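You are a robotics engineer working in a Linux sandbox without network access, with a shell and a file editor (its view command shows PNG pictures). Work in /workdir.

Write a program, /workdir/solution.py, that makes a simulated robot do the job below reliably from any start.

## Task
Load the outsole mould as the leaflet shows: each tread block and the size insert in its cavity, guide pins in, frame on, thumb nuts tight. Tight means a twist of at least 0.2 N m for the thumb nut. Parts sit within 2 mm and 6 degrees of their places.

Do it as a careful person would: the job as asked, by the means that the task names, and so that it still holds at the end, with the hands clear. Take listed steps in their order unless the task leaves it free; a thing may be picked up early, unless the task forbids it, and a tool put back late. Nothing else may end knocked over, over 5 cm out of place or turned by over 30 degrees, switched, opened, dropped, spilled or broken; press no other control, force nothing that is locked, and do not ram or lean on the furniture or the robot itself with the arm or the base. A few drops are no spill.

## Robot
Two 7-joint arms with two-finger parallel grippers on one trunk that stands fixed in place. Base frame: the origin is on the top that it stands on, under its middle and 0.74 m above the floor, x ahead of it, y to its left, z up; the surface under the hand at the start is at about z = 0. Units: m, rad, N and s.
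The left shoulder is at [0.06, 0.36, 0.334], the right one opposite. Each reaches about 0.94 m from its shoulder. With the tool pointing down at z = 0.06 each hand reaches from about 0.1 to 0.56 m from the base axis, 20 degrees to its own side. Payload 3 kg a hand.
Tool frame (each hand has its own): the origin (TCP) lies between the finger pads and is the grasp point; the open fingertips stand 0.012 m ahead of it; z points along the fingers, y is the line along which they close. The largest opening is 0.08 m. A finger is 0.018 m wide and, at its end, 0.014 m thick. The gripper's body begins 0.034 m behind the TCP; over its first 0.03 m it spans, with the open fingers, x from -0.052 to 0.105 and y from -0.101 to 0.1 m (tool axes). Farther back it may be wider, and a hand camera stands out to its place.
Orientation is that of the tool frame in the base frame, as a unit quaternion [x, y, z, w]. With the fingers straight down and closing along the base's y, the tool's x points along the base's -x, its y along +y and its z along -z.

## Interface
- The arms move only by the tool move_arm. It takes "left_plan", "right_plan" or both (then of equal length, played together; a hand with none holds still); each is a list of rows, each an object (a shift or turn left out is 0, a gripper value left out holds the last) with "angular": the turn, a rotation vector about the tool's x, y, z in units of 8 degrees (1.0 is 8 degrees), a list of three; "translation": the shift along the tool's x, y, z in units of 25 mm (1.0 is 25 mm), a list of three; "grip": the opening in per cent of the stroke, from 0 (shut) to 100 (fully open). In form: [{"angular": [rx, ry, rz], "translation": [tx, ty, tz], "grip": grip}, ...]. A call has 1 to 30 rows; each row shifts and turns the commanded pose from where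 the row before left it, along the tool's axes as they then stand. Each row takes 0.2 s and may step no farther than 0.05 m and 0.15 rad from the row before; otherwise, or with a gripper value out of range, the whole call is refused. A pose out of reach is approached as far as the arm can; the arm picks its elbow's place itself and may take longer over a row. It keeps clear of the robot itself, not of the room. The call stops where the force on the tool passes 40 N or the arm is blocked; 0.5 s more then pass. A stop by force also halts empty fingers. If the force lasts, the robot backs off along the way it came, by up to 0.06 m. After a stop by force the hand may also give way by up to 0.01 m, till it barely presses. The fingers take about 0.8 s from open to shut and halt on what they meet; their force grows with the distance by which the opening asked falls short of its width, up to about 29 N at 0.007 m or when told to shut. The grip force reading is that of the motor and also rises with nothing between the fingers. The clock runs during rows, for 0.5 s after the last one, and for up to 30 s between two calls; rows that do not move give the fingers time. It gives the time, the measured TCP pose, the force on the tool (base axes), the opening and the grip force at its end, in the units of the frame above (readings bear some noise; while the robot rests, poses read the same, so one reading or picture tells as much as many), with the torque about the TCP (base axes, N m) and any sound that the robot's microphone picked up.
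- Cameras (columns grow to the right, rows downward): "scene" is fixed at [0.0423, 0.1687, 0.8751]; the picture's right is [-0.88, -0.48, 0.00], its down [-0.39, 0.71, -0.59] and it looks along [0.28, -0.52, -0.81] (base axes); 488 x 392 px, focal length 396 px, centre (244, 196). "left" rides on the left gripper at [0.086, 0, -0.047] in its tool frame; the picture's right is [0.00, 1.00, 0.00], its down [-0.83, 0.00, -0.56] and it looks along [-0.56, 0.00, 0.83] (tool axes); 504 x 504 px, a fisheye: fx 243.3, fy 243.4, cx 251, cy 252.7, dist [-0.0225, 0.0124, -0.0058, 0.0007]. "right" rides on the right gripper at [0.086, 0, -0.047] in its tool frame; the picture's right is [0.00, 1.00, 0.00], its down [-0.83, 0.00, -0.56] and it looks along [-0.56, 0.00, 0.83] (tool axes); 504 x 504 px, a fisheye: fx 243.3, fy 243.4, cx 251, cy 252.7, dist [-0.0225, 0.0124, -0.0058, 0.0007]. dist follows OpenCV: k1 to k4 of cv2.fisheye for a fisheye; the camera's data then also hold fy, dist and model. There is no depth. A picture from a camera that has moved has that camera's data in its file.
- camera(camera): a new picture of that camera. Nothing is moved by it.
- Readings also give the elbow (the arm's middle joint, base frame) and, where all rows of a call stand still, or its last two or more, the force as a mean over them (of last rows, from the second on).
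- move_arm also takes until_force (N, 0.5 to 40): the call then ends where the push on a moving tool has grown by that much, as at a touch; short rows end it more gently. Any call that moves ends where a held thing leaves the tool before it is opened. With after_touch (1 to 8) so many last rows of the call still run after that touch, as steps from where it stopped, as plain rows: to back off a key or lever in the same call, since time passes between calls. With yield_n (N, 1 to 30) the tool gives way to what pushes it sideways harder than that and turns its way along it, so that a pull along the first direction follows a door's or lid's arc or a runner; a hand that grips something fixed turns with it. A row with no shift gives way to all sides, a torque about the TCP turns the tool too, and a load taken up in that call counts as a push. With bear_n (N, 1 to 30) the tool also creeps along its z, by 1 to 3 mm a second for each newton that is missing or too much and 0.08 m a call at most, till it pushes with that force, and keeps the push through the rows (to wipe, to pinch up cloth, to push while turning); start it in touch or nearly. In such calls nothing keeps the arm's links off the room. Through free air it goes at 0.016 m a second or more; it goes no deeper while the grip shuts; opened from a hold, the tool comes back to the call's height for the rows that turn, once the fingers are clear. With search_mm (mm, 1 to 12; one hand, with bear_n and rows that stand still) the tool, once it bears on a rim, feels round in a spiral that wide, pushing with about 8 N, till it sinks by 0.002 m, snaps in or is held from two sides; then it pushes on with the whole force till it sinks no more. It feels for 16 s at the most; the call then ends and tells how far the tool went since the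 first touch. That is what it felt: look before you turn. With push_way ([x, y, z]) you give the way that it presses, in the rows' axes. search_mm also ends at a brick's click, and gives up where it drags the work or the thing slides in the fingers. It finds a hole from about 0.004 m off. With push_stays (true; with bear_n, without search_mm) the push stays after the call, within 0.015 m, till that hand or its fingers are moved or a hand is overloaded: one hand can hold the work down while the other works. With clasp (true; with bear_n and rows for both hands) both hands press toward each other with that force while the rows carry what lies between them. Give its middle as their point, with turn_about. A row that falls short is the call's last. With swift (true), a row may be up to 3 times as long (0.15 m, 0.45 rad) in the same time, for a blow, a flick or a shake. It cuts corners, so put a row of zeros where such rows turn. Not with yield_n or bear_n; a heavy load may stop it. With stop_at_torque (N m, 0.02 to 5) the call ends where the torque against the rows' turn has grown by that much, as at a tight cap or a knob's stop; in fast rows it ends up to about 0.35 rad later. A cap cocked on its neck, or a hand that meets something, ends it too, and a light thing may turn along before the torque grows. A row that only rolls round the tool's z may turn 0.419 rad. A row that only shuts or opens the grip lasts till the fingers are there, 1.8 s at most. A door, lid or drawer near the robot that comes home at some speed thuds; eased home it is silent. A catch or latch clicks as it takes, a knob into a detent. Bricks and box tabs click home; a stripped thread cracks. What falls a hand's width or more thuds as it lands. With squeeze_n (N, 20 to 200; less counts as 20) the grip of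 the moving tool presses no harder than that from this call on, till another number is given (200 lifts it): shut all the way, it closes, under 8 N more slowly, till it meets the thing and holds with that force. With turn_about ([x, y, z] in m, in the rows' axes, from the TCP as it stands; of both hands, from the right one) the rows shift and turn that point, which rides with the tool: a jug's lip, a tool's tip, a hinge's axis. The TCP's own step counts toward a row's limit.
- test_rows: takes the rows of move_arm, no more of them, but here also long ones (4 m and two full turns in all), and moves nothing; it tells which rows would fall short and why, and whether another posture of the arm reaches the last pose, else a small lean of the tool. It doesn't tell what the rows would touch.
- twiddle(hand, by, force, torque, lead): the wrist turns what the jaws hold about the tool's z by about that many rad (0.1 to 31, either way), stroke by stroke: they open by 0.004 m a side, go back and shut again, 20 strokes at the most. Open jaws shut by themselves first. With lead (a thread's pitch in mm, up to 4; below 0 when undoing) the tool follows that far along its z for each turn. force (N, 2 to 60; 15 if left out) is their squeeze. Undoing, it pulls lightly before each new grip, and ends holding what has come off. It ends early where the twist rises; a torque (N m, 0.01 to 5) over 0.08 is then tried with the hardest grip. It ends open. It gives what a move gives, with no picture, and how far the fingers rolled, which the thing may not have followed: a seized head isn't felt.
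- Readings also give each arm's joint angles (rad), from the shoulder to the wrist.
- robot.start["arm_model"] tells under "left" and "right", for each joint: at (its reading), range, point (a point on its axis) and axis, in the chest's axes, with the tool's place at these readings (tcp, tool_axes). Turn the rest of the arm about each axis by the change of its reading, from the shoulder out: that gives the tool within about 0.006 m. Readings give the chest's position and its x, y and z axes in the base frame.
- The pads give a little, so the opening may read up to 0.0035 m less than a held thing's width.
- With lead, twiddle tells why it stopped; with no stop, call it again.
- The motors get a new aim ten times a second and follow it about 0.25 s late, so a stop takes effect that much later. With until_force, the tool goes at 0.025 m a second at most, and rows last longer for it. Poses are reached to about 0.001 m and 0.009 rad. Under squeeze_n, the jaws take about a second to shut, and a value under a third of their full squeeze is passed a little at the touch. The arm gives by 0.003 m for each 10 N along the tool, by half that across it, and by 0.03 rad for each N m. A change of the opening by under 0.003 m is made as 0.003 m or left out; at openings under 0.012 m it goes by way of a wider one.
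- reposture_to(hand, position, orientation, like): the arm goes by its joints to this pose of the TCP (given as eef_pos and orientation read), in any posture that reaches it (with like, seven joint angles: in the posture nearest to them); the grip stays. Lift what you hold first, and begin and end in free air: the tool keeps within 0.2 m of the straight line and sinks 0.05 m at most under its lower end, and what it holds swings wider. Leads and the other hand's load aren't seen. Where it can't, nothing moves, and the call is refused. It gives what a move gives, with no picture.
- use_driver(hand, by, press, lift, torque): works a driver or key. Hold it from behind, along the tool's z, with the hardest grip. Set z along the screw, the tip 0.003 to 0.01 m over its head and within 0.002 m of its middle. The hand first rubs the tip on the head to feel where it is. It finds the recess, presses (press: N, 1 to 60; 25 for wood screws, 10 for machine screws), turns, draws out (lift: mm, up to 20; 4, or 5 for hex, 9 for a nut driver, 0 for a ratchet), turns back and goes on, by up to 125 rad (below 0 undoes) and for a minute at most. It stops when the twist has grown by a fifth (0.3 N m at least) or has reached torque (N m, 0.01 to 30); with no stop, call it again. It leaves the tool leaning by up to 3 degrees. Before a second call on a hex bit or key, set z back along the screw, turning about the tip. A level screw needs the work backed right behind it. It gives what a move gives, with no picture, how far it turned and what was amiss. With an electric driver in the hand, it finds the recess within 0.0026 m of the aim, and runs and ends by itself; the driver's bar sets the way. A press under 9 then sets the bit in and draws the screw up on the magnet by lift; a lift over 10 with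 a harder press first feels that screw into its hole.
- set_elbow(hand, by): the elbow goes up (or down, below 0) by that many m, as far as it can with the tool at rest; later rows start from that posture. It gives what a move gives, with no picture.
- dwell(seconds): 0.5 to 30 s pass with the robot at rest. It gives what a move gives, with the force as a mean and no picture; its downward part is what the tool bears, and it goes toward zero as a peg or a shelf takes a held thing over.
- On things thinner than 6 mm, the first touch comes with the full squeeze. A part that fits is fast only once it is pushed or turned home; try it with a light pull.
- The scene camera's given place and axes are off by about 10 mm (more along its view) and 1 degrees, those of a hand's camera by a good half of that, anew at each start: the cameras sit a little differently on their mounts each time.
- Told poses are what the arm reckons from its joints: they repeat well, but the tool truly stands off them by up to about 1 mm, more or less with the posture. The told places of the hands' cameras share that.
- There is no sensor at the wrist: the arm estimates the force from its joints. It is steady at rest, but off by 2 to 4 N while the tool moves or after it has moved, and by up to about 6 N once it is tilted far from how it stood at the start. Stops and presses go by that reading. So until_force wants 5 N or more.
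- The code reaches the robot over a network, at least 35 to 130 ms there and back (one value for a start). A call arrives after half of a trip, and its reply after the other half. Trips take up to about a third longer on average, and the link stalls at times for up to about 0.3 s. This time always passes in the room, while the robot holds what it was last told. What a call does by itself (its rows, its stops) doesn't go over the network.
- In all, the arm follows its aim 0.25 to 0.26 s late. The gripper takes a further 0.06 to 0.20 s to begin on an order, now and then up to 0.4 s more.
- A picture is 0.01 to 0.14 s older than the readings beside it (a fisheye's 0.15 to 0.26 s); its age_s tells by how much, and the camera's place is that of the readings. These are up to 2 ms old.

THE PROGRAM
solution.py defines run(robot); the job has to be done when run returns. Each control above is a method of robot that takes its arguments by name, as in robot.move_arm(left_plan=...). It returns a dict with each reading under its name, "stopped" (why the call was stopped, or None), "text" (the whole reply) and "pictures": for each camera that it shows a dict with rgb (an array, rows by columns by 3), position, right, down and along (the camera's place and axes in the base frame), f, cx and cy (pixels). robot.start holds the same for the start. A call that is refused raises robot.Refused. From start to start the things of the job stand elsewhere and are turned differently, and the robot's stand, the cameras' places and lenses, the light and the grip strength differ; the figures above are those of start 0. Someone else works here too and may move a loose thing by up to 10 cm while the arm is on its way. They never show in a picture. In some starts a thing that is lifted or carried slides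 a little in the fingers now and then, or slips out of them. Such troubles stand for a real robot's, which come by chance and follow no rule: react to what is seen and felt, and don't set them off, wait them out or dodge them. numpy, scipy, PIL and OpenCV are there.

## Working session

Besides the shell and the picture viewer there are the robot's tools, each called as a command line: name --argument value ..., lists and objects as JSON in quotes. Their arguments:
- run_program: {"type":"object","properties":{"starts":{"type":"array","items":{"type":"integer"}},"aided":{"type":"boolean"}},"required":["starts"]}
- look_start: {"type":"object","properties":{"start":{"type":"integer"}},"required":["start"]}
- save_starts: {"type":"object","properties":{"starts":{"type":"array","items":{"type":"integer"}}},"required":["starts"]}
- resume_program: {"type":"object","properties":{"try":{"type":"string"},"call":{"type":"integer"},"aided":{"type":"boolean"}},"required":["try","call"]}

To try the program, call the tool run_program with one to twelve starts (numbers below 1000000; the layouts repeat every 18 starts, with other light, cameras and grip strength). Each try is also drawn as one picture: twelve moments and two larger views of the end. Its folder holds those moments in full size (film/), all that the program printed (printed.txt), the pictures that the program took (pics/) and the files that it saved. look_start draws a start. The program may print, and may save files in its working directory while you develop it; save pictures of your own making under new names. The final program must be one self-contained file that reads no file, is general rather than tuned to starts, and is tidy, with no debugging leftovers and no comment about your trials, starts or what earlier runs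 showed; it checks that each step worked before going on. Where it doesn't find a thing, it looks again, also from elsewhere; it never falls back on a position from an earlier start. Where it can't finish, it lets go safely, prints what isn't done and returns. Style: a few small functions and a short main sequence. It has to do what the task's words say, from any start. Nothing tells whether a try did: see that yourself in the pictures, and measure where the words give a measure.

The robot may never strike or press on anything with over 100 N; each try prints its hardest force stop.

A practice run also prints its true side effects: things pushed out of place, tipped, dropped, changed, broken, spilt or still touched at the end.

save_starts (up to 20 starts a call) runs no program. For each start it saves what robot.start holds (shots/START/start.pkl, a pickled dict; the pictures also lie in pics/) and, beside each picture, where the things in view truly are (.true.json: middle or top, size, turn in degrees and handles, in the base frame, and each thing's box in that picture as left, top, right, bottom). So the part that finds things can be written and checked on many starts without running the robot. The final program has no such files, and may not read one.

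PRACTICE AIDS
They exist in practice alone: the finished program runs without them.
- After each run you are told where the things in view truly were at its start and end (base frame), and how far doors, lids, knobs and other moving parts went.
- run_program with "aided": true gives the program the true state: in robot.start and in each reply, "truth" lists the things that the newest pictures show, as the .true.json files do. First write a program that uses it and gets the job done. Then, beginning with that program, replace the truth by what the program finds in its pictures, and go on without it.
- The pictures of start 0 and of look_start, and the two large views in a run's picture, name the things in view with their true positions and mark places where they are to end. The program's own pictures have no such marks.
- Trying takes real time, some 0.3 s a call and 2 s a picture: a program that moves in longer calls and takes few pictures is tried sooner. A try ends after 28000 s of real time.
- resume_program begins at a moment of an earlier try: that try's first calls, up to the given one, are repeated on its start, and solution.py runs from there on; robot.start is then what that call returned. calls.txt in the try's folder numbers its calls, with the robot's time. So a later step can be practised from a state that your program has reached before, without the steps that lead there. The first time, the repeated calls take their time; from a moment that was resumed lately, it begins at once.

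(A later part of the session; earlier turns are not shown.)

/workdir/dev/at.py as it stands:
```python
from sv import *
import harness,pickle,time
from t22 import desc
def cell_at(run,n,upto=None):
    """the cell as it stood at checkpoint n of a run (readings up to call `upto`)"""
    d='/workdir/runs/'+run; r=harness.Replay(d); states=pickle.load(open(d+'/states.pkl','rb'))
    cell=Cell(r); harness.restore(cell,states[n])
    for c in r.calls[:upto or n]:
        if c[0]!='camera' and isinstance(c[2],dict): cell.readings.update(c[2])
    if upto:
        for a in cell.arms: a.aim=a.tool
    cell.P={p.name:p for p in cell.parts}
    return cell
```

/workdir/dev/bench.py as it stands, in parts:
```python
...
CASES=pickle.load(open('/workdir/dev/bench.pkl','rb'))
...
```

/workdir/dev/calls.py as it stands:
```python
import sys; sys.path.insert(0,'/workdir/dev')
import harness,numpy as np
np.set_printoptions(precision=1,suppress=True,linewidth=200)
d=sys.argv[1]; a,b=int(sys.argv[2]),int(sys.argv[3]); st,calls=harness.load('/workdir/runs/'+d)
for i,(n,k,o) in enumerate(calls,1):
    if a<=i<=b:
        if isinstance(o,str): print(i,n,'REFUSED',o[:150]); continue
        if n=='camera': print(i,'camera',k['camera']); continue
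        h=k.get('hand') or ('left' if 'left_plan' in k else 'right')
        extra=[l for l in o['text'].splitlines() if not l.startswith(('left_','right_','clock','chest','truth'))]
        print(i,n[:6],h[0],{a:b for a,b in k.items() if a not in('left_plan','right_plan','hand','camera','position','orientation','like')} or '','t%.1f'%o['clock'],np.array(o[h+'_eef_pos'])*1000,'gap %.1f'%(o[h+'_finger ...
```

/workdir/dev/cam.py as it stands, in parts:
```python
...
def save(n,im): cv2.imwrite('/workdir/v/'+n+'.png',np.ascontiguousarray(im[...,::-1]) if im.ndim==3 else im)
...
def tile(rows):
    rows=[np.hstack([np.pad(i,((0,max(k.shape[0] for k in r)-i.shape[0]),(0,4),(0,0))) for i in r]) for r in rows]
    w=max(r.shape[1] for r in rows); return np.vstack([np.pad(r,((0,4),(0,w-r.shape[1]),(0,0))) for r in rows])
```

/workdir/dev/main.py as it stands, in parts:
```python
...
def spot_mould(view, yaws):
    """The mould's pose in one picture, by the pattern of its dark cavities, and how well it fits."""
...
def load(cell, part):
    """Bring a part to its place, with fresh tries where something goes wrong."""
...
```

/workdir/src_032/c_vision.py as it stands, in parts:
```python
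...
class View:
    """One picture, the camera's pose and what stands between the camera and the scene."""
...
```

```bash
cd /workdir && sed -n 134,200p runs/033_start32/log.txt | cut -c1-190; cd dev; python3 calls.py 033_start29 0 15 150
```

```text
heel guide pin call 332 t 539
   direct heel guide pin left tilt 0 0 slant 0 0 width 10 0.0 0.3 0.4 
   confirm heel guide pin 0.75 [0.4 0.1 -0.0 | 0.0 0.0 0.0] TRUE [-0.5 -0.5  0.5] yaw 120 tilt 0
   grip 9.5 of 10.0 [-0.4 0.1 -0.0 | -0.1 -0.2 0.2]
   SLIP at [-292.  223.  115.] call 343
heel guide pin: it slipped out of the left hand
heel guide pin call 343 t 559
   examined heel guide pin 0.28 slant 0 [-292.   223.2   26.5] 3 TRUE [4.9 9.5 5.5] yaw 12 tilt 38 call 350
   spots [[-307, 230], [-31, -1]] call 365
   examined heel guide pin 0.33 slant 0 [-292.   223.2   26.5] 3 TRUE [4.9 9.5 5.5] yaw 12 tilt 38 call 373
   examined heel guide pin 0.57 slant 0 [-57.2   0.4  26.5] 3 TRUE [15.6 12.3 -2.5] yaw -90 tilt 0 call 382
   relay heel guide pin left tilt 17 17 slant 0 0 width 70 2.2 0.7 0.4 
   confirm heel guide pin 0.26 [-4.0 -3.4 -0.0 | 0.0 0.0 0.0] TRUE [16.5  7.2 -2.5] yaw 30 tilt 0
heel guide pin: it is not where it was seen
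heel guide pin call 388 t 679
   examined heel guide pin 0.41 slant 0 [-68.7   1.6  22.5] 3 TRUE [14.5  0.9  1.5] yaw -98 tilt 0 call 395
   direct heel guide pin left tilt 22 22 slant 0 0 width 10 0.9 0.9 0.3 
   confirm heel guide pin 0.39 [-5.5 -1.1 -0.1 | -0.0 -0.0 -0.0] TRUE [ 9.1 -1.   1.6] yaw 82 tilt 0
heel guide pin: it is not where it was seen
heel guide pin call 397 t 697
   examined heel guide pin 0.41 slant 0 [-77.5  -0.3  22.5] 3 TRUE [16.3 -7.9  1.5] yaw -97 tilt 0 call 403
   direct heel guide pin left tilt 12 12 slant 0 0 width 10 0.5 1.7 0.3 
   confirm heel guide pin 0.45 [3.5 -4.2 -0.0 | 0.0 -0.0 0.0] TRUE [-14.2 -12.8   1.5] yaw 103 tilt 0
heel guide pin: it is not where it was seen
heel guide pin call 406 t 718
   examined heel guide pin 0.37 slant 90 [-105.8   -2.    25. ] 3 TRUE [-16.    0.8  -1. ] yaw 178 tilt 0 call 413
   relay heel guide pin left tilt 30 68 slant 90 90 width 45 1.3 1.3 1.3 
   confirm heel guide pin 0.46 [0.0 5.4 3.0 | 0.7 0.0 0.0] TRUE [-10.9   3.9  -1. ] yaw 103 tilt 0
heel guide pin: it is not where it was seen
heel guide pin call 416 t 745
   examined heel guide pin 0.37 slant 90 [-84.   -1.5  25. ] 3 TRUE [-15.5 -14.5  -1. ] yaw 167 tilt 0 call 424
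   spots [[-306, 231]] call 438
   examined heel guide pin 0.30 slant 0 [-292.   223.2   26.5] 3 TRUE [4.9 9.5 5.5] yaw 12 tilt 38 call 446
   spots [[387, -143], [99, -187], [387, 7], [-95, 122], [383, -231], [120, 255]] call 446
   examined heel guide pin 0.30 slant 90 [ 394.5 -123.7    5. ] 3 TRUE none call 456
   examined heel guide pin 0.14 slant 90 [  96.5 -203.2    5. ] 3 TRUE none call 465
   examined heel guide pin 0.06 slant 90 [385.2   8.2   5. ] 3 TRUE none call 476
   examined heel guide pin 0.36 slant 0 [-95.5 120.6  22.5] 3 TRUE none call 483
   examined heel guide pin 0.10 slant 90 [-312.1  228.9   25. ] 3 TRUE [ -0.8 -10.6   7. ] yaw 21 tilt 38 call 492
   examined heel guide pin 0.00 slant 0 [-227.2  -27.1   22.5] 3 TRUE none call 498
   REFUSED 504 reposture_to it found no way there; nothing moved
   REFUSED 506 reposture_to it found no way there; nothing moved
   REFUSED 508 reposture_to it found no way there; nothing moved
   REFUSED 510 reposture_to it found no way there; nothing moved
   REFUSED 512 reposture_to it found no way there; nothing moved
   REFUSED 514 reposture_to it found no way there; nothing moved
   REFUSED 516 reposture_to it found no way there; nothing moved
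   REFUSED 518 reposture_to it found no way there; nothing moved
   examined heel guide pin 0.00 slant 0 [  32.5 -152.5   22.5] 3 TRUE none call 526
   examined heel guide pin 0.00 slant 90 [-32.3 141.5  25. ] 3 TRUE none call 535
   examined heel guide pin 0.01 slant 90 [221.  -43.9  25. ] 3 TRUE none call 543
   examined heel guide pin -0.02 slant 0 [291.3 226.8  42.5] 3 TRUE [ -4.   -1.2 -15.5] yaw 83 tilt 0 call 552
heel guide pin: it is not to be seen
heel guide pin call 552 t 1016
   spots [[-305, 230]] call 568
   examined heel guide pin 0.33 slant 0 [-292.   223.2   26.5] 3 TRUE [4.9 9.5 5.5] yaw 12 tilt 38 call 576
   spots [[387, -139], [99, -184], [387, 7], [-96, 122], [383, -231], [-83, 259]] call 576
   examined heel guide pin 0.24 slant 90 [ 394.3 -134.4    5. ] 3 TRUE none call 588
   examined heel guide pin 0.20 slant 90 [  96.4 -205.     5. ] 3 TRUE none call 597
   examined heel guide pin 0.02 slant 90 [385.9  14.6   5. ] 3 TRUE none call 607
   examined heel guide pin 0.34 slant 0 [-96.3 119.2  22.5] 3 TRUE none call 614
   examined heel guide pin 0.17 slant 90 [-300.2  230.2   25. ] 3 TRUE [-2.1  1.2  7. ] yaw 90 tilt 38 call 623
   examined heel guide pin 0.00 slant 0 [-237.9  -27.9   22.5] 3 TRUE none call 629
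   examined heel guide pin 0.00 slant 0 [  32.5 -152.5   22.5] 3 TRUE none call 639
   examined heel guide pin 0.03 slant 0 [32.5 99.1 26.5] 3 TRUE none call 647
   examined heel guide pin 0.01 slant 90 [220.2 -40.7  25. ] 3 TRUE none call 655
   examined heel guide pin -0.01 slant 0 [290.9 226.6  42.5] 3 TRUE [ -3.7  -1.6 -15.5] yaw 83 tilt 0 call 664
1 move_a l  t1.4 [524.9 -67.8 359.5] gap 80.2 F [ 1.5 -0.7 -0.7] T [0.05, 0.1, 0.07] left joints allow a turn about the tool's z of: [4.538, -1.222]
2 move_a r  t2.6 [ 279.2 -494.3  359.4] gap 80.2 F [ 1.1 -1.1  0.1] T [0.06, 0.15, 0.15] right joints allow a turn about the tool's z of: [3.665, -4.014]
3 repost l  t5.7 [354.3 566.6 360. ] gap 80.2 F [ 0.8  0.7 -0.3] T [0.0, 0.0, -0.05] 
4 repost r  t7.8 [ 313.7 -143.3  327.9] gap 80.2 F [ 0.5 -0.4  0.1] T [-0.03, 0.01, 0.04] 
5 camera right
6 repost r  t11.2 [345.5 199.4 328. ] gap 80.2 F [ 1.1 -2.1 -0.2] T [0.09, 0.24, 0.01] 
7 camera right
8 repost r  t14.1 [ 506.8 -230.   431. ] gap 80.2 F [0.1 0.  1.4] T [-0.1, -0.03, 0.18] 
9 repost r  t16.0 [ 311.5 -507.3  328.5] gap 80.2 F [ 1.4 -0.1 -1.2] T [0.14, 0.19, 0.0] 
10 camera right
11 repost r  t20.1 [346.2  -0.7 328.3] gap 80.2 F [ 0.1 -0.6 -0.8] T [0.06, 0.06, 0.14] 
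12 camera right
13 repost r  t23.2 [356.4 316.9 297. ] gap 80.2 F [ 1.9 -2.7 -1.1] T [0.26, 0.06, 0.02] 
14 camera right
15 repost r  t26.7 [ 588.9 -211.8  457.2] gap 80.2 F [ 0.6 -1.1 -0.4] T [-0.04, 0.06, 0.03] 
```

```bash
cd /workdir/dev; python3 calls.py 033_start22 88 99 400; cat pic.py
```

```text
88 repost r  t181.2 [ 378.7 -359.7   84.8] gap 14.3 F [ 0.2 -0.8 -1.2] T [0.05, -0.15, 0.0] head pan, tilt: [-0.33, 1.114]
89 move_a r  t182.3 [ 341.9 -359.9   49.7] gap 14.3 F [ 1.4 -0.6 -1.4] T [0.09, 0.03, 0.02] right joints allow a turn about the tool's z of: [2.094, -4.538] head pan, tilt: [-0.33, 1.114]
90 move_a r {'until_force': 11} t184.6 [ 342.2 -359.8   25.4] gap 14.3 F [-0.2 -1.4 -0.2] T [0.25, -0.08, -0.06] right joints allow a turn about the tool's z of: [2.094, -4.363] head pan, tilt: [-0.33, 1.114]
91 move_a r  t185.8 [ 342.4 -359.8   25. ] gap 25.4 F [ 0.2 -1.   0. ] T [0.16, -0.03, 0.05] right joints allow a turn about the tool's z of: [2.094, -4.363] head pan, tilt: [-0.33, 1.114]
92 move_a r  t201.3 [ 378.5 -359.5   85.1] gap 25.4 F [-0.5 -1.1 -2.9] T [0.14, 0.14, -0.07] right joints allow a turn about the tool's z of: [2.094, -4.538] head pan, tilt: [-0.33, 1.114]
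93 repost r  t233.4 [ 400.5 -495.5  211.5] gap 25.4 F [ 0.5  1.1 -1.7] T [-0.03, 0.06, 0.09] head pan, tilt: [-0.33, 1.114]
94 repost r  t235.8 [ 258.4 -493.3  152.8] gap 25.4 F [-0.6  0.9 -1.3] T [0.07, -0.02, 0.13] head pan, tilt: [-0.33, 1.114]
95 camera right
96 repost r  t266.6 [ 260.3 -492.7  152.7] gap 25.4 F [-0.7  0.8 -1.8] T [0.07, 0.04, 0.08] head pan, tilt: [-0.33, 1.114]
97 camera right
98 repost r  t297.5 [ 260.3 -492.8  152.7] gap 25.4 F [-0.7  0.8 -2. ] T [0.08, 0.04, 0.07] head pan, tilt: [-0.33, 1.114]
99 camera right
import sys; sys.path.insert(0,'/workdir/dev')
import harness,numpy as np,cv2,os
from cam import *
d=sys.argv[1]; st,calls=harness.load('/workdir/runs/'+d); ims=[]
for a in sys.argv[2:]:
    a=a.split(':'); im=list(calls[int(a[0])-1][2]['pictures'].values())[0]['rgb']
    if len(a)>1:
        x,y,s=map(int,a[1].split(',')); im=cv2.resize(im[max(y-s//2,0):y+s//2,max(x-s//2,0):x+s//2],(504,504),interpolation=cv2.INTER_CUBIC)
    ims.append((255*(im/255.)**0.8).astype(np.uint8))
if os.path.exists('/workdir/v/a.png'): os.remove('/workdir/v/a.png')
save('a',tile([ims[i:i+3] for i in range(0,len(ims),3)]))
```

```bash
cd /workdir/dev; python3 pic.py 033_start29 5 10 12
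```

```text
(no output)
```

View /workdir/v/a.png

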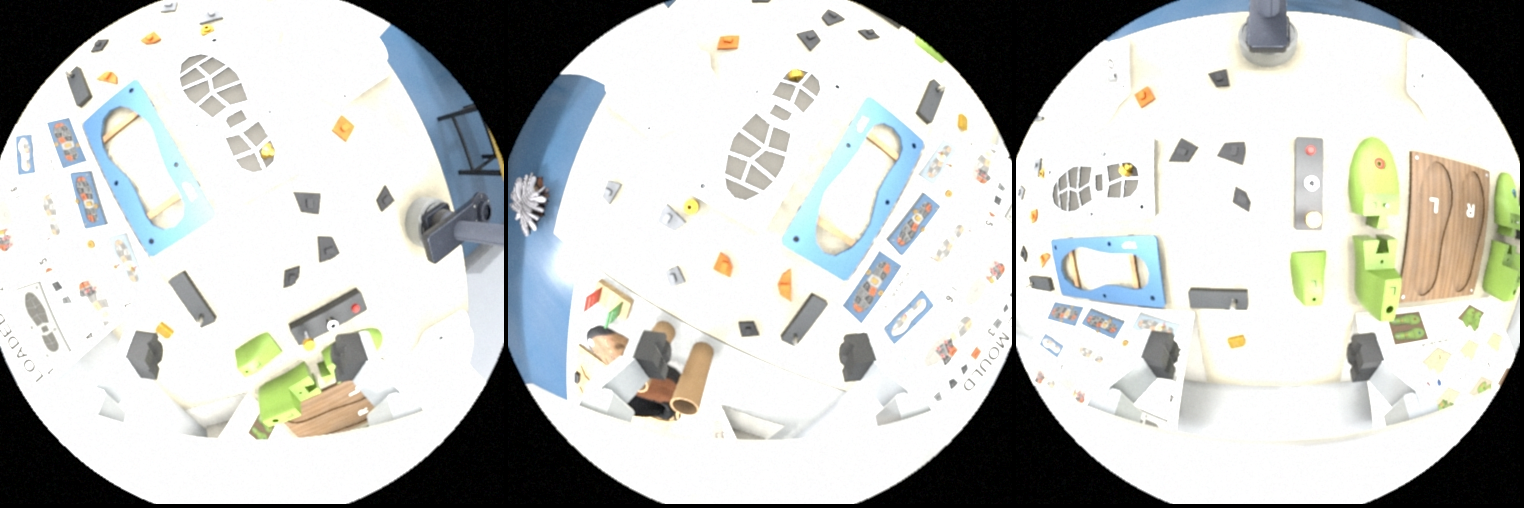

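```bash
cd /workdir/dev; sed -n 1,150p ../src/c_vision.py; cat > o1.py <<'E'
from at import *
st,calls=harness.load('/workdir/runs/033_start29')
for n in (5,10,12):
    pic=calls[n-1][2]['pictures']['right']; v=View(pic)
    T,share=spot_mould(v,range(0,360,4)); print(n,round(share,2),fmt(T),(pic['rgb'].min(-1)>245).mean())
for c,p in st['pictures'].items(): print(c,np.percentile(p['rgb'].mean(-1),[30,50,70,90]))
E
python3 o1.py
```

```text
# ---------------------------------------------------------------- pictures

NORMALS = circle(1, corners=16)[:8]


def vivid(colours):
    """Colours with their hue made to count for more than their brightness."""
    return CHROMA * colours - (CHROMA - 1) * colours.mean(-1, keepdims=True)


class View:
    """One picture, the camera's pose and what stands between the camera and the scene."""

    def __init__(self, picture, mount=np.eye(4)):
        axes = np.column_stack([picture["right"], picture["down"], picture["along"]])
        self.told = pose(Rotation.from_matrix(axes).as_matrix(), picture["position"])
        self.pose = self.told @ mount
        self.screens = []
        self.rgb = picture["rgb"].astype(np.float32)
        self.light = (self.rgb / 255) ** GAMMA
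        self.focal = np.array([picture["f"], picture.get("fy", picture["f"])])
        self.middle = np.array([picture["cx"], picture["cy"]])
        self.dist = picture.get("dist")

    def ridges(self):
        """For each of the NORMALS and each pixel, how plainly an edge runs across that normal there."""
        tone = vivid(cv2.GaussianBlur(np.log(self.rgb + 12), (0, 0), 1.0))
        right, down = np.gradient(tone, axis=(1, 0))
        across = np.array([np.sqrt(dot(slope, slope)) for slope in (x * right + y * down for x, y in NORMALS.tolist())])
        return np.sqrt((across - np.roll(across, 4, 0)).clip(0))

    @property
    def eye(self):
        return self.pose[:3, 3]

    def project(self, points):
        c = (points - self.eye) @ self.pose[:3, :3]
        r = np.hypot(c[..., 0], c[..., 1]) + 1e-12
        a = np.arctan2(r, c[..., 2])
        bent = np.tan(a.clip(0, 1.5)) if self.dist is None else a * np.polyval([*self.dist[::-1], 1], a.clip(0, 1.5) ** 2)
        return self.middle + self.focal * c[..., :2] * (bent / r)[..., None]

    def sample(self, image, pixels):
        pixels = pixels.astype(np.float32)
        return cv2.remap(image, pixels[..., 0], pixels[..., 1], cv2.INTER_CUBIC)

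    def shows(self, points):
        """Which points lie in the picture with nothing known in front of them."""
        pixels = self.project(points)
        seen = ((pixels > 6) & (pixels < np.array(self.rgb.shape[1::-1]) - 7)).all(-1)
        if self.dist is not None:
            seen &= np.linalg.norm(pixels - self.middle, axis=-1) < 1.04 * self.focal[0]
        seen[seen] = ~crosses(self.screens, points[seen], self.eye)
        return seen

    def behind(self, pieces, point, radius):
        """The same view, knowing of those of the pieces that may hide something round a point."""
        view = copy.copy(self)
        sight = np.column_stack([np.linspace(point, self.eye, 20), np.linspace(radius, 0.01, 20)])
        view.screens = self.screens + list(itertools.compress(pieces, piece_gaps(pieces, sight) < 0))
        return view

    def edges(self, solid, T):
        """The solid's visible edge points, their pixels, the edges' normals in the picture and their weights."""
        points, ways, weight = solid.edges(apply(inv(T), self.eye))
        seen = self.shows(apply(T, points))
        points, ways, weight = points[seen], ways[seen], weight[seen]
        pixels = self.project(apply(T, points))
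        along = unit(self.project(apply(T, points + ways * 0.1 * MM)) - pixels)
        return points, pixels, along[:, ::-1] * [1, -1], weight

    def without(self, things, earlier=None):
        """The same view less the ridges of known things (solids and poses) and of an earlier view from the same pose."""
        view, known = copy.copy(self), np.zeros(self.ridges.shape, np.uint8)
        for solid, T in things:
            _, pixels, normals, _ = self.edges(solid, T)
            known[(abs(normals @ NORMALS.T).argmax(1), *pixels.round().astype(int).T[::-1])] = 1
        view.ridges = self.ridges * (maximum_filter(known, (5, 7, 7), mode="wrap") == 0)
        if earlier:
            view.ridges *= maximum_filter(earlier.ridges, (3, 5, 5), mode="wrap") < 0.75 * self.ridges
        return view

    def blurred(self, size):
        """The same view with its ridges spread over that many pixels and nothing known to hide them."""
        view = copy.copy(self)
        view.screens = []
        view.ridges = np.array([cv2.GaussianBlur(cv2.dilate(r, np.ones((size, size))), (0, 0), size / 4) for r in self.ridges])
        return view

    def tinted(self, colour):
        """The same view with only the ridges in and round its `tint`, the pixels of a colour."""
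        view = copy.copy(self)
        view.tint = cv2.medianBlur(hues(self.rgb)[colour].astype(np.uint8), 3)
        view.ridges = self.ridges * cv2.dilate(view.tint, np.ones((7, 7)))
        return view

    def find_edges(self, pixels, normals, reach):
        """How far along each normal the plainest edge lies (px), and its contrast."""
        steps = np.arange(-reach - 1, reach + 1.01, 0.25)
        line = self.sample(self.light, pixels[:, None] + steps[:, None] * normals[:, None])
        change = np.linalg.norm(vivid(line[:, 4:] - line[:, :-4]), axis=-1)
        contrast = (change / (np.linalg.norm(line[:, 4:] + line[:, :-4], axis=-1) / 2 + DARK))[:, 1:-1]
        before, at, after, steps = change[:, :-2], change[:, 1:-1], change[:, 2:], steps[3:-3]
        peak = (at >= before) & (at > after)
        best = np.arange(len(at)), (peak * np.sqrt(contrast) * np.exp(-0.5 * (steps / reach) ** 2)).argmax(1)
        fine = 0.125 * (before - after)[best] / np.minimum((before - 2 * at + after)[best], -1e-9)
        return steps[best[1]] + fine.clip(-0.2, 0.2), (contrast * peak)[best]

    def meet(self, solid, T, lag, reach):
        """The solid's edge points, the picture's edges next to them, their normals, weights and sureness."""
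        points, pixels, normals, weight = self.edges(solid, T)
        offset, contrast = self.find_edges(pixels + lag, normals, reach) if len(points) else np.zeros((2, 0))
        return points, pixels + lag + offset[:, None] * normals, normals, weight, (contrast / FAINT - 0.5).clip(0, 1)


def fit(solid, T, views, slack, reaches=(4, 2.5, 1.5), about=np.eye(4)):
    """Move a solid till its edges meet those in the views; slack (mm, degrees) is its freedom in the frame `about`.

    Several views may disagree by a pixel or so. Gives the pose and the share of the edges that were met."""
    slack = np.append(np.multiply(slack, np.repeat([MM, np.pi / 180], 3)), [0.4 * (len(views) > 1)] * 2 * len(views))
    free, x, share = np.flatnonzero(slack), np.zeros(len(slack)), 0.0

    def moved(x):
        return T @ about @ nudge(x[:6]) @ inv(about)

    def misses(x):
        now = moved(x)
        return np.concatenate([dot(view.project(apply(now, points)) + lag - found, normals)
                               for view, lag, (points, found, normals, *_) in zip(views, x[6:].reshape(-1, 2), met)])

    for reach in reaches:
        met = [view.meet(solid, moved(x), lag, reach) for view, lag in zip(views, x[6:].reshape(-1, 2))]
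        weights, sure = (np.concatenate([m[i] for m in met]) for i in (3, 4))
        if len(weights) < 12:
            return T, 0.0
        J = np.column_stack([(misses(x + 1e-6 * e) - misses(x)) / 1e-6 for e in np.eye(len(x))[free]])
        for _ in range(3):
            miss = misses(x)
            w = weights * sure / (1 + (miss / (0.25 * reach)) ** 2) ** 2
            H = J.T @ (J * w[:, None]) + np.diag(slack[free] ** -2.0)
            x[free] -= np.linalg.solve(H, J.T @ (w * miss) + x[free] / slack[free] ** 2)
        share = np.average(sure * np.exp(-0.5 * (misses(x) / 0.6) ** 2), weights=weights)
    return moved(x), share


def rectify(view, image, point, half, size):
    """An image of the view laid on a level square round a point (rows along y), which of it shows, and its points."""
5 0.14 [327.1 61.6 -0.1 | 0.0 0.1 -177.2] 0.5975371630133535
10 0.16 [602.2 -594.9 -4.7 | 0.1 -0.0 -55.8] 0.5896557697152935
12 0.16 [544.2 -223.2 11.4 | -0.0 -0.0 -6.6] 0.5550201562106324
scene [109.67 146.33 166.67 205.33]
right [194.   252.33 254.67 255.  ]
left [105.67 130.67 144.33 176.67]
```

save_starts --starts '[1000,1001,1002,1003,1004,1005,1006,1007,1008,1009,1010,1011,1012,1013,1014,1015,1016,1017,1018,1019]'

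```text
shots/1000: start.pkl, pics/000_scene.true.json, pics/000_right.true.json, pics/000_left.true.json
shots/1001: start.pkl, pics/000_scene.true.json, pics/000_right.true.json, pics/000_left.true.json
shots/1002: start.pkl, pics/000_scene.true.json, pics/000_right.true.json, pics/000_left.true.json
shots/1003: start.pkl, pics/000_scene.true.json, pics/000_right.true.json, pics/000_left.true.json
shots/1004: start.pkl, pics/000_scene.true.json, pics/000_right.true.json, pics/000_left.true.json
shots/1005: start.pkl, pics/000_scene.true.json, pics/000_right.true.json, pics/000_left.true.json
shots/1006: start.pkl, pics/000_scene.true.json, pics/000_right.true.json, pics/000_left.true.json
shots/1007: start.pkl, pics/000_scene.true.json, pics/000_right.true.json, pics/000_left.true.json
shots/1008: start.pkl, pics/000_scene.true.json, pics/000_right.true.json, pics/000_left.true.json
shots/1009: start.pkl, pics/000_scene.true.json, pics/000_right.true.json, pics/000_left.true.json
shots/1010: start.pkl, pics/000_scene.true.json, pics/000_right.true.json, pics/000_left.true.json
shots/1011: start.pkl, pics/000_scene.true.json, pics/000_right.true.json, pics/000_left.true.json
shots/1012: start.pkl, pics/000_scene.true.json, pics/000_right.true.json, pics/000_left.true.json
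shots/1013: start.pkl, pics/000_scene.true.json, pics/000_right.true.json, pics/000_left.true.json
shots/1014: start.pkl, pics/000_scene.true.json, pics/000_right.true.json, pics/000_left.true.json
shots/1015: start.pkl, pics/000_scene.true.json, pics/000_right.true.json, pics/000_left.true.json
shots/1016: start.pkl, pics/000_scene.true.json, pics/000_right.true.json, pics/000_left.true.json
shots/1017: start.pkl, pics/000_scene.true.json, pics/000_right.true.json, pics/000_left.true.json
shots/1018: start.pkl, pics/000_scene.true.json, pics/000_right.true.json, pics/000_left.true.json
shots/1019: start.pkl, pics/000_scene.true.json, pics/000_right.true.json, pics/000_left.true.json
```

save_starts --starts '[1020,1021,1022,1023,1024,1025,1026,1027,1028,1029,1030,1031,1032,1033,1034,1035,1036,1037,1038,1039]'

```text
shots/1020: start.pkl, pics/000_scene.true.json, pics/000_right.true.json, pics/000_left.true.json
shots/1021: start.pkl, pics/000_scene.true.json, pics/000_right.true.json, pics/000_left.true.json
shots/1022: start.pkl, pics/000_scene.true.json, pics/000_right.true.json, pics/000_left.true.json
shots/1023: start.pkl, pics/000_scene.true.json, pics/000_right.true.json, pics/000_left.true.json
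shots/1024: start.pkl, pics/000_scene.true.json, pics/000_right.true.json, pics/000_left.true.json
shots/1025: start.pkl, pics/000_scene.true.json, pics/000_right.true.json, pics/000_left.true.json
shots/1026: start.pkl, pics/000_scene.true.json, pics/000_right.true.json, pics/000_left.true.json
shots/1027: start.pkl, pics/000_scene.true.json, pics/000_right.true.json, pics/000_left.true.json
shots/1028: start.pkl, pics/000_scene.true.json, pics/000_right.true.json, pics/000_left.true.json
shots/1029: start.pkl, pics/000_scene.true.json, pics/000_right.true.json, pics/000_left.true.json
shots/1030: start.pkl, pics/000_scene.true.json, pics/000_right.true.json, pics/000_left.true.json
shots/1031: start.pkl, pics/000_scene.true.json, pics/000_right.true.json, pics/000_left.true.json
shots/1032: start.pkl, pics/000_scene.true.json, pics/000_right.true.json, pics/000_left.true.json
shots/1033: start.pkl, pics/000_scene.true.json, pics/000_right.true.json, pics/000_left.true.json
shots/1034: start.pkl, pics/000_scene.true.json, pics/000_right.true.json, pics/000_left.true.json
shots/1035: start.pkl, pics/000_scene.true.json, pics/000_right.true.json, pics/000_left.true.json
shots/1036: start.pkl, pics/000_scene.true.json, pics/000_right.true.json, pics/000_left.true.json
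shots/1037: start.pkl, pics/000_scene.true.json, pics/000_right.true.json, pics/000_left.true.json
shots/1038: start.pkl, pics/000_scene.true.json, pics/000_right.true.json, pics/000_left.true.json
shots/1039: start.pkl, pics/000_scene.true.json, pics/000_right.true.json, pics/000_left.true.json
```

```bash
cd /workdir/dev; cat > o2.py <<'E'
import glob,pickle,numpy as np,harness,os,re
rows={}
def med(p):
    g=p['rgb'].mean(-1); yy,xx=np.mgrid[:504,:504]; m=(np.hypot(yy-252,xx-252)<230)&(yy<330)
    return int(np.median(g[m])), round(float((p['rgb'].min(-1)[m]>245).mean()),2)
for f in glob.glob('/workdir/shots/*/start.pkl'):
    st=pickle.load(open(f,'rb')); rows[int(f.split('/')[-2])]=[med(st['pictures'][c]) for c in ('left','right')]
for d in sorted(glob.glob('/workdir/runs/0[2-3]*_start*')):
    s=int(d.split('start')[1])
    if s not in rows and os.path.exists(d+'/calls.pkl'):
        st,_=harness.load(d)
        if 'left' in st['pictures']: rows[s]=[med(st['pictures'][c]) for c in ('left','right')]
a=sorted((m,s,'LR'[i]) for s,r in rows.items() for i,m in enumerate(r))
print(len(a)); print(a[:14]); print(a[-22:])
E
python3 o2.py
```

```text
180
[((81, 0.0), 36, 'L'), ((87, 0.0), 50, 'L'), ((87, 0.0), 1005, 'L'), ((88, 0.0), 1001, 'L'), ((88, 0.0), 1038, 'L'), ((89, 0.0), 34, 'L'), ((90, 0.0), 1024, 'L'), ((91, 0.0), 5, 'R'), ((92, 0.0), 1016, 'R'), ((93, 0.0), 12, 'L'), ((93, 0.0), 43, 'L'), ((93, 0.0), 45, 'L'), ((93, 0.0), 52, 'R'), ((94, 0.0), 27, 'R')]
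[((134, 0.0), 1004, 'R'), ((134, 0.0), 1028, 'R'), ((134, 0.0), 1030, 'R'), ((135, 0.0), 47, 'R'), ((135, 0.0), 1003, 'L'), ((135, 0.0), 1004, 'L'), ((136, 0.0), 19, 'R'), ((136, 0.0), 37, 'R'), ((136, 0.0), 1030, 'L'), ((139, 0.0), 29, 'L'), ((139, 0.0), 46, 'R'), ((139, 0.0), 1018, 'L'), ((140, 0.0), 2, 'R'), ((140, 0.0), 1032, 'L'), ((141, 0.0), 51, 'R'), ((141, 0.0), 1037, 'L'), ((142, 0.0), 11, 'R'), ((144, 0.0), 1012, 'L'), ((146, 0.0), 1008, 'R'), ((147, 0.0), 1012, 'R'), ((148, 0.0), 47, 'L'), ((253, 0.56), 29, 'R')]
```

```bash
cd /workdir/dev; python3 - <<'E'
from cam import *
import harness,numpy as np,os
st,calls=harness.load('/workdir/runs/033_start29')
p=st['pictures']
os.remove('/workdir/v/a.png')
save('a',tile([[p['left']['rgb'],p['right']['rgb'],list(calls[9][2]['pictures'].values())[0]['rgb']]]))
print({k:v for k,v in p['right'].items() if k!='rgb'})
E
```

```text
{'position': array([ 0.2542, -0.4941,  0.342 ]), 'right': array([-0.0023,  1.    ,  0.0075]), 'down': array([ 0.8261, -0.0023,  0.5635]), 'along': array([ 0.5635,  0.0075, -0.8261]), 'f': 243.3, 'cx': 251.0, 'cy': 252.7, 'fy': 243.4, 'dist': array([-0.0225,  0.0124, -0.0058,  0.0007]), 'model': 'fisheye', 'age_s': 0.24}
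```

View /workdir/v/a.png

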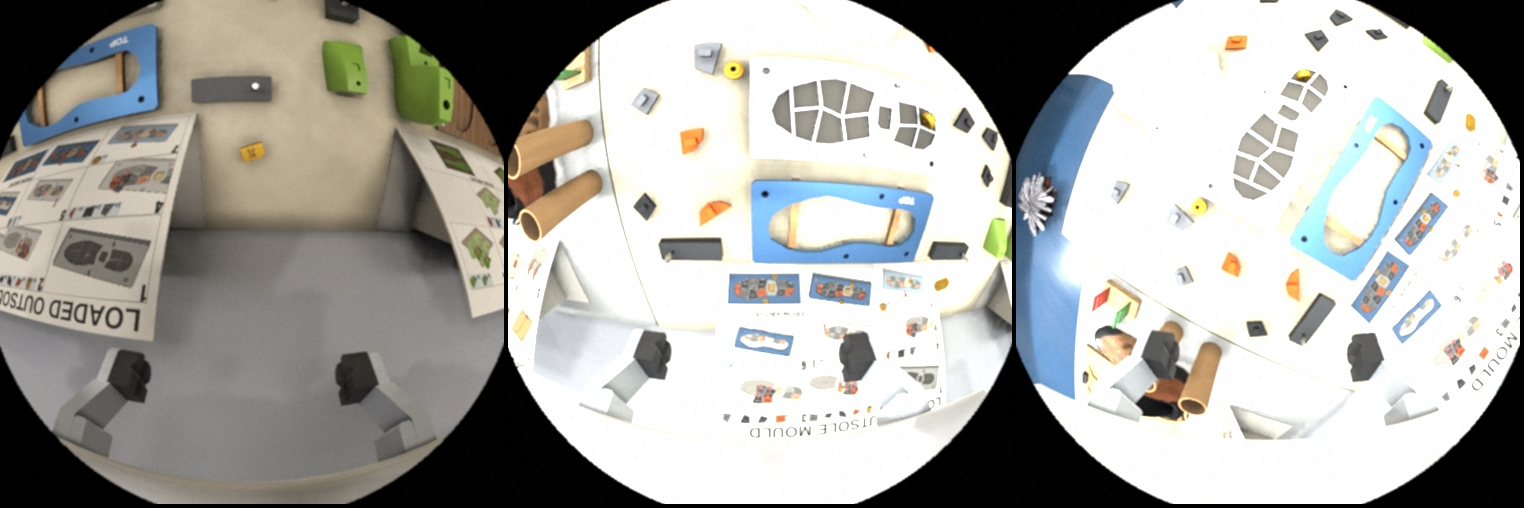

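```bash
cd /workdir/dev; sed -n 150,270p ../src/c_vision.py; python3 calls.py 033_start32 344 351 0 | grep camera
```

```text
    """An image of the view laid on a level square round a point (rows along y), which of it shows, and its points."""
    steps = np.arange(-half, half + 1e-9, size)
    grid = point + np.stack([*np.meshgrid(steps, steps), np.zeros((len(steps),) * 2)], -1)
    return view.sample(image, view.project(grid)), view.shows(grid), grid


def hues(rgb):
    """For each of the parts' colours, which pixels may have it; steel shows by its glints."""
    red, green, blue = np.moveaxis(np.log(rgb.clip(0) + 12), -1, 0)
    warm, yellow = red - green, green - blue
    plain = (abs(warm) < 0.2) & (abs(yellow) < 0.25)
    glints = plain & (cv2.morphologyEx(cv2.GaussianBlur(green, (0, 0), 1), cv2.MORPH_TOPHAT, np.ones((9, 9))) > GLINT)
    return {"brass": (yellow > 0.42) & (abs(warm - 0.17) < 0.22), "orange": (yellow > 0.35) & (warm > 0.45),
            "black": plain, "grey": plain, "steel": maximum_filter(glints, 9)}


def patches(view, point, half):
    """The colours and middles of the part-sized patches round a point, on the level of that point."""
    size = 1.5 * MM
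    flat, seen, grid = rectify(view, view.rgb, point, half + 0.04, size)
    flat = cv2.medianBlur(flat.clip(0), 5)
    darker = cv2.morphologyEx(np.log(flat[..., 0] + 12), cv2.MORPH_BLACKHAT, np.ones((35, 35)))
    masks = hues(flat)
    masks.update(black=masks["black"] & (darker > 0.85), grey=masks["grey"] & (darker > 0.22) & (darker < 0.9))
    del masks["steel"]
    found = []
    for colour, mask in masks.items():
        mask = cv2.morphologyEx((mask & seen).astype(np.uint8), cv2.MORPH_CLOSE, np.ones((3, 3)))
        if colour == "brass":
            mask = binary_fill_holes(mask).astype(np.uint8)
        depth = cv2.GaussianBlur(cv2.distanceTransform(mask, cv2.DIST_L2, 5), (0, 0), 1.5) * size
        peaks = (depth == cv2.dilate(depth, np.ones((15, 15)))) & (depth < 24 * MM)
        peaks &= depth > (5.5 if colour == "brass" else 8) * MM
        points, weights = grid[depth > 3 * MM], depth[depth > 3 * MM]
        for peak in grid[peaks]:
            for _ in range(3):
                near = np.linalg.norm(points - peak, axis=-1) < 0.024
                peak = np.average(points[near], 0, weights[near])
            if abs(peak - point).max() < half:
                found.append((colour, peak))
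    return found


def oddities(view, half):
    """The points on the table below a view round which it shows many ridges: plainness, point."""
    flat, seen, grid = rectify(view, (view.ridges.max(0) - 0.22).clip(0, 0.1), np.append(view.eye[:2], 12 * MM), half, 2 * MM)
    scores = cv2.GaussianBlur(flat * seen, (0, 0), 6)
    peaks = seen & (scores == maximum_filter(scores, 17)) & (scores > 0.004)
    return list(zip(scores[peaks], grid[peaks]))


def trace(part, poses, views, shifts, keep, stride=1):
    """Those of the poses at which a part's edges lie best on the views' ridges, each after its best shift: score, pose, part."""
    middle, guesses = apply(poses[0], part.solid.centre), []
    lags = [np.unique((view.project(middle + shifts) - view.project(middle)).round().astype(int) @ [1, view.rgb.shape[1]],
                      return_inverse=True) for view in views]
    for T in poses:
        scores, total = 0, 12.0 / stride
        for view, (lag, which) in zip(views, lags):
            _, pixels, normals, weight = (values[::stride] for values in view.edges(part.solid, T))
            places = np.ravel_multi_index((abs(normals @ NORMALS.T).argmax(1), *pixels.round().astype(int).T[::-1]), view.ridges.shape)
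            scores += (weight.astype(np.float32) @ view.ridges.take(places[:, None] + lag, mode="clip"))[which]
            total += weight.sum()
        guesses.append((scores.max() / total, shift(*shifts[scores.argmax()]) @ T, part))
    return best(guesses, keep)


def settle(part, T, views, slack=(3, 3, 0.7, 0.5, 0.5, 6), **options):
    """Fit a part with its freedom given in level axes through its middle: share of the edges met, pose, part."""
    return *fit(part.solid, T, views, slack, about=inv(T) @ shift(*apply(T, part.solid.centre)), **options)[::-1], part


def best(guesses, count):
    return sorted(guesses, key=lambda guess: -guess[0])[:count]


def lattice(step, *reaches):
    """The points of a grid within the ellipsoid of those reaches."""
    points = np.array(list(itertools.product(*(np.arange(-reach, reach + 1e-9, step) for reach in reaches))))
    return points[np.linalg.norm(points / np.maximum(reaches, 1e-9), axis=1) < 1.45]


def recognise(parts, point, view):
    """The part standing flat that best explains the patch at a point: share of the edges met, pose, part."""
    guesses = [guess for part in parts for guess in trace(
        part, [shift(*point - 10 * MM * Z) @ turn(Z, yaw) @ side for side in part.sides for yaw in range(0, 360, 360 if part.round else 12)],
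        [view], lattice(2, 6, 6, 0) * MM, 8)]
    return max((settle(part, T, [view]) for _, T, part in best(guesses, 8)), key=lambda f: f[0] + 0.05 * upright(f[1]))


def in_stand(pin, stand, view):
    """Fit a pin that stands in a stand, going by the plainer edges of the stand: share, pose, pin."""
    T = fit(STAND, stand, [view], (3, 3, 0.3, 0, 0, 0.3), (5, 3, 1.5))[0]
    view = view.behind(STAND.placed(T), T[:3, 3], 0.04)
    return best([settle(pin, shift(*by) @ T, [view], (1, 1, 0.1, 0, 0, 0), reaches=(1.5, 1.5)) for by in lattice(1, 1, 1, 0) * MM], 1)[0]


def attitudes(part, point):
    """Poses in which a part may have come to lie near a point; a pin stands or lies level on something."""
    centred = shift(*-part.solid.centre)
    if part.colour == "steel":
        return [shift(*point[:2], z * MM) for z in (0, 4, 20)] + [
            shift(*point[:2], z * MM) @ turn(Z, yaw) @ turn(Y, 90) @ centred for z in (5, 25, 29) for yaw in range(0, 180, 10)]
    return [shift(*point) @ turn(Z, way) @ turn(Y, lean) @ turn(Z, yaw) @ centred for lean in range(0, 181, 18)
            for way in np.linspace(0, 360, int(20 * np.sin(np.radians(lean))) + 1, endpoint=False)
            for yaw in range(0, 360, 360 if part.round else 20)]


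def freedom(part):
    """In which of the six ways a part's pose may differ from its attitudes."""
    return np.array([1, 1, 0, 0, 0, 1] if part.colour == "steel" else [1] * 6)


def puzzle_out(part, point, views):
    """The poses that best fit a part lying anyhow near a point, from coarse to fine: share, pose, part."""
    free = freedom(part)
    guesses = trace(part, attitudes(part, point), [view.blurred(5) for view in views], lattice(3.5, *free[:3] * (28, 28, 14)) * MM, 40, 3)
    poses = [shift(*middle) @ nudge([0, 0, 0, *wobble]) @ shift(*-middle) @ T for _, T, _ in guesses
             for middle in [apply(T, part.solid.centre)] for wobble in np.radians(lattice(8, *free[3:] * 8))]
    guesses = trace(part, poses, [view.blurred(3) for view in views], lattice(1.5, *free[:3] * 4.5) * MM, 12, 2)
    return [settle(part, T, views, free * (3, 3, 3, 10, 10, 10), reaches=(5, 4, 2.5, 1.5)) for _, T, _ in guesses]
345 camera left
347 camera left
350 camera left
```

```bash
cd /workdir/dev; python3 pic.py 033_start32 345 347 350
```

```text
(no output)
```

View /workdir/v/a.png

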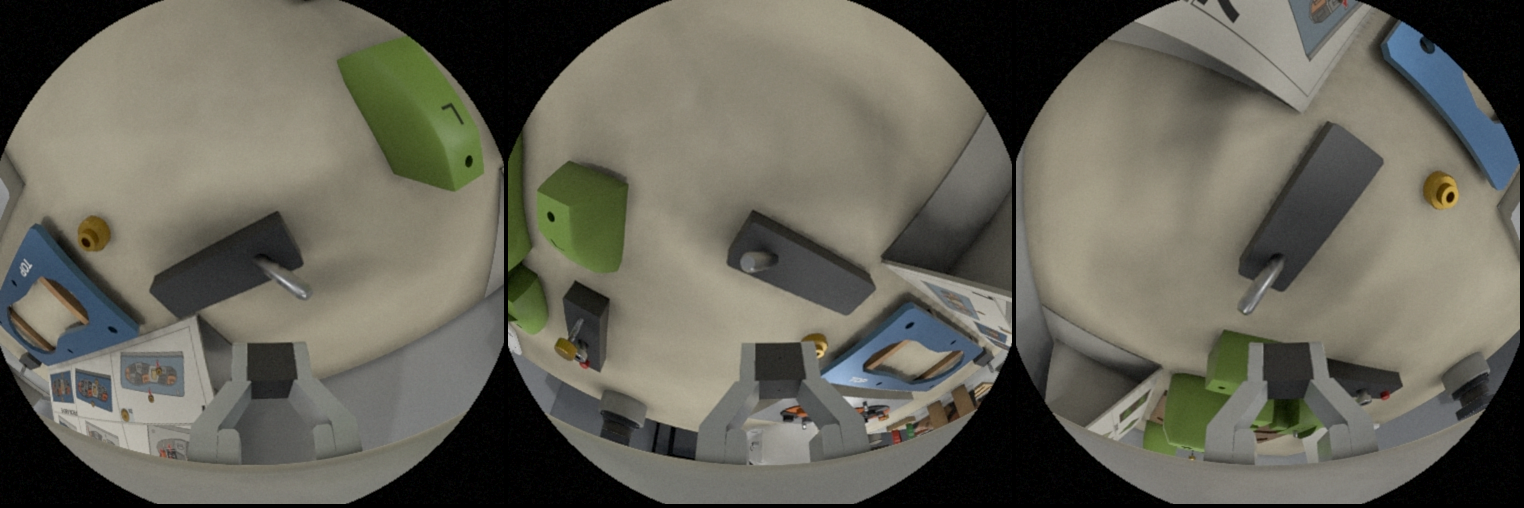

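```bash
cd /workdir/dev; grep -l "identify" *.py | xargs ls -lt | head -5; cat $(grep -l "identify" *.py | xargs ls -t | grep -v "main\|^m_\|^e[0-9]" | head -1)
```

```text
-rw-r--r-- 1 agent agent 101485 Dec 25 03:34 main.py
-rw-r--r-- 1 agent agent   1008 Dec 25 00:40 b9.py
-rw-r--r-- 1 agent agent   1396 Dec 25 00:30 b7.py
-rw-r--r-- 1 agent agent   9716 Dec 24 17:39 e5.py
from bench import *
import sys,io,contextlib,re
out={}
for i in eval(sys.argv[1]):
    c=CASES[i]; cell,part,views=setup(c); rng=np.random.default_rng(i)
    point=c['centre']*[1,1,0]+np.append(unit(rng.normal(size=2))*20*MM,0.02)
    fr=[t for v in c['views'] for t in v['truth'] if 'frame' in t['name']]
    if fr and fr[0]['tilt']<2 and cell.frame.pose is not None:
        T=shift(*fr[0]['centre'])@turn(Z,fr[0]['yaw'])@shift(z=-.004)
        if apart(T,cell.frame.pose)[0]>.003: cell.frame.pose=T; print('[frame %d]'%i,end='')
    f=io.StringIO()
    with contextlib.redirect_stdout(f): identify(cell,[part],point,views)
    s=float(re.search(r' (-?\d\.\d\d) slant',f.getvalue())[1]); r=right(c,part,part.pose) if part.pose is not None else (False,0,0)
    out[i]=(part.pose,cell.frame.pose)
    if not r[0] or s<0.55 and 'pin' not in c['name']: print('%d%s%s%.2f'%(i,c['name'][:9],'+' if r[0] else '-(%.0f,%.0f)'%r[1:],s),end='  ',flush=True)
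pickle.dump(out,open('/workdir/dev/b9_%d.pkl'%(i%2),'wb'))
```

```bash
cd /workdir/dev; cat bench.py; (python3 -c "
from bench import *
print([(i,c['name'][:3],c['tilt'] if 'tilt' in c else 0) for i,c in enumerate(CASES) if 'pin' in c['name']], len(CASES))")
```

```text
from ba import *
import harness,time,os
CASES=pickle.load(open('/workdir/dev/bench.pkl','rb'))
def setup(c):
    r=harness.Replay.__new__(harness.Replay); r.start,r.calls,r.n,r.upto,r.truth,r.clock=c['start'],[],0,10**9,None,0
    main.REC=r
    cell=Cell(r); harness.restore(cell,c['state']); part=next(p for p in cell.parts if p.name==c['name']); part.pose=None; part.done=False
    for p in cell.parts:
        if p.pose is not None and p is not cell.frame and np.linalg.norm(p.middle-c['centre'])<0.012: p.pose=None
    views=[]
    for i in c['views']:
        v=View(i['pic'],i['mount']); v.tool=i['tool']; v.screens=hand_screen(i['gap']).placed(v.tool); views.append(v)
    return cell,part,views
def right(c,part,T):
    d=np.linalg.norm(apply(T,part.solid.centre)-c['centre'])*1000; t=abs(slant(T)-c['tilt'])
    if part.colour=='steel': t=min(t,abs(180-slant(T)-c['tilt']))
    return d<3 and t<9,d,t
def sheet(ids,name='a',size=90,zoom=2):
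    ims=[]
    for i in ids:
        c=CASES[i]; cell,part,views=setup(c)
        row=[overlay(v,[],c['centre'],size,zoom) for v in views]; cv2.putText(row[0],str(i),(2,14),0,.55,(0,255,0),2); ims.append(np.hstack(row))
    ims+=[0*ims[0]]*(-len(ims)%3)
    im=np.vstack([np.hstack(ims[k:k+3]) for k in range(0,len(ims),3)])
    cv2.imwrite(f'/workdir/v/{name}.png',im[...,::-1])
[(1, 'hee', 90), (14, 'hee', 90), (15, 'hee', 90), (25, 'hee', 90), (26, 'hee', 90), (27, 'hee', 90), (28, 'hee', 90), (37, 'hee', 103), (38, 'hee', 103), (39, 'hee', 90), (54, 'hee', 90), (55, 'hee', 90), (56, 'hee', 90), (57, 'hee', 90), (58, 'hee', 90), (69, 'hee', 90), (70, 'hee', 90), (78, 'hee', 90), (79, 'hee', 90)] 80
```

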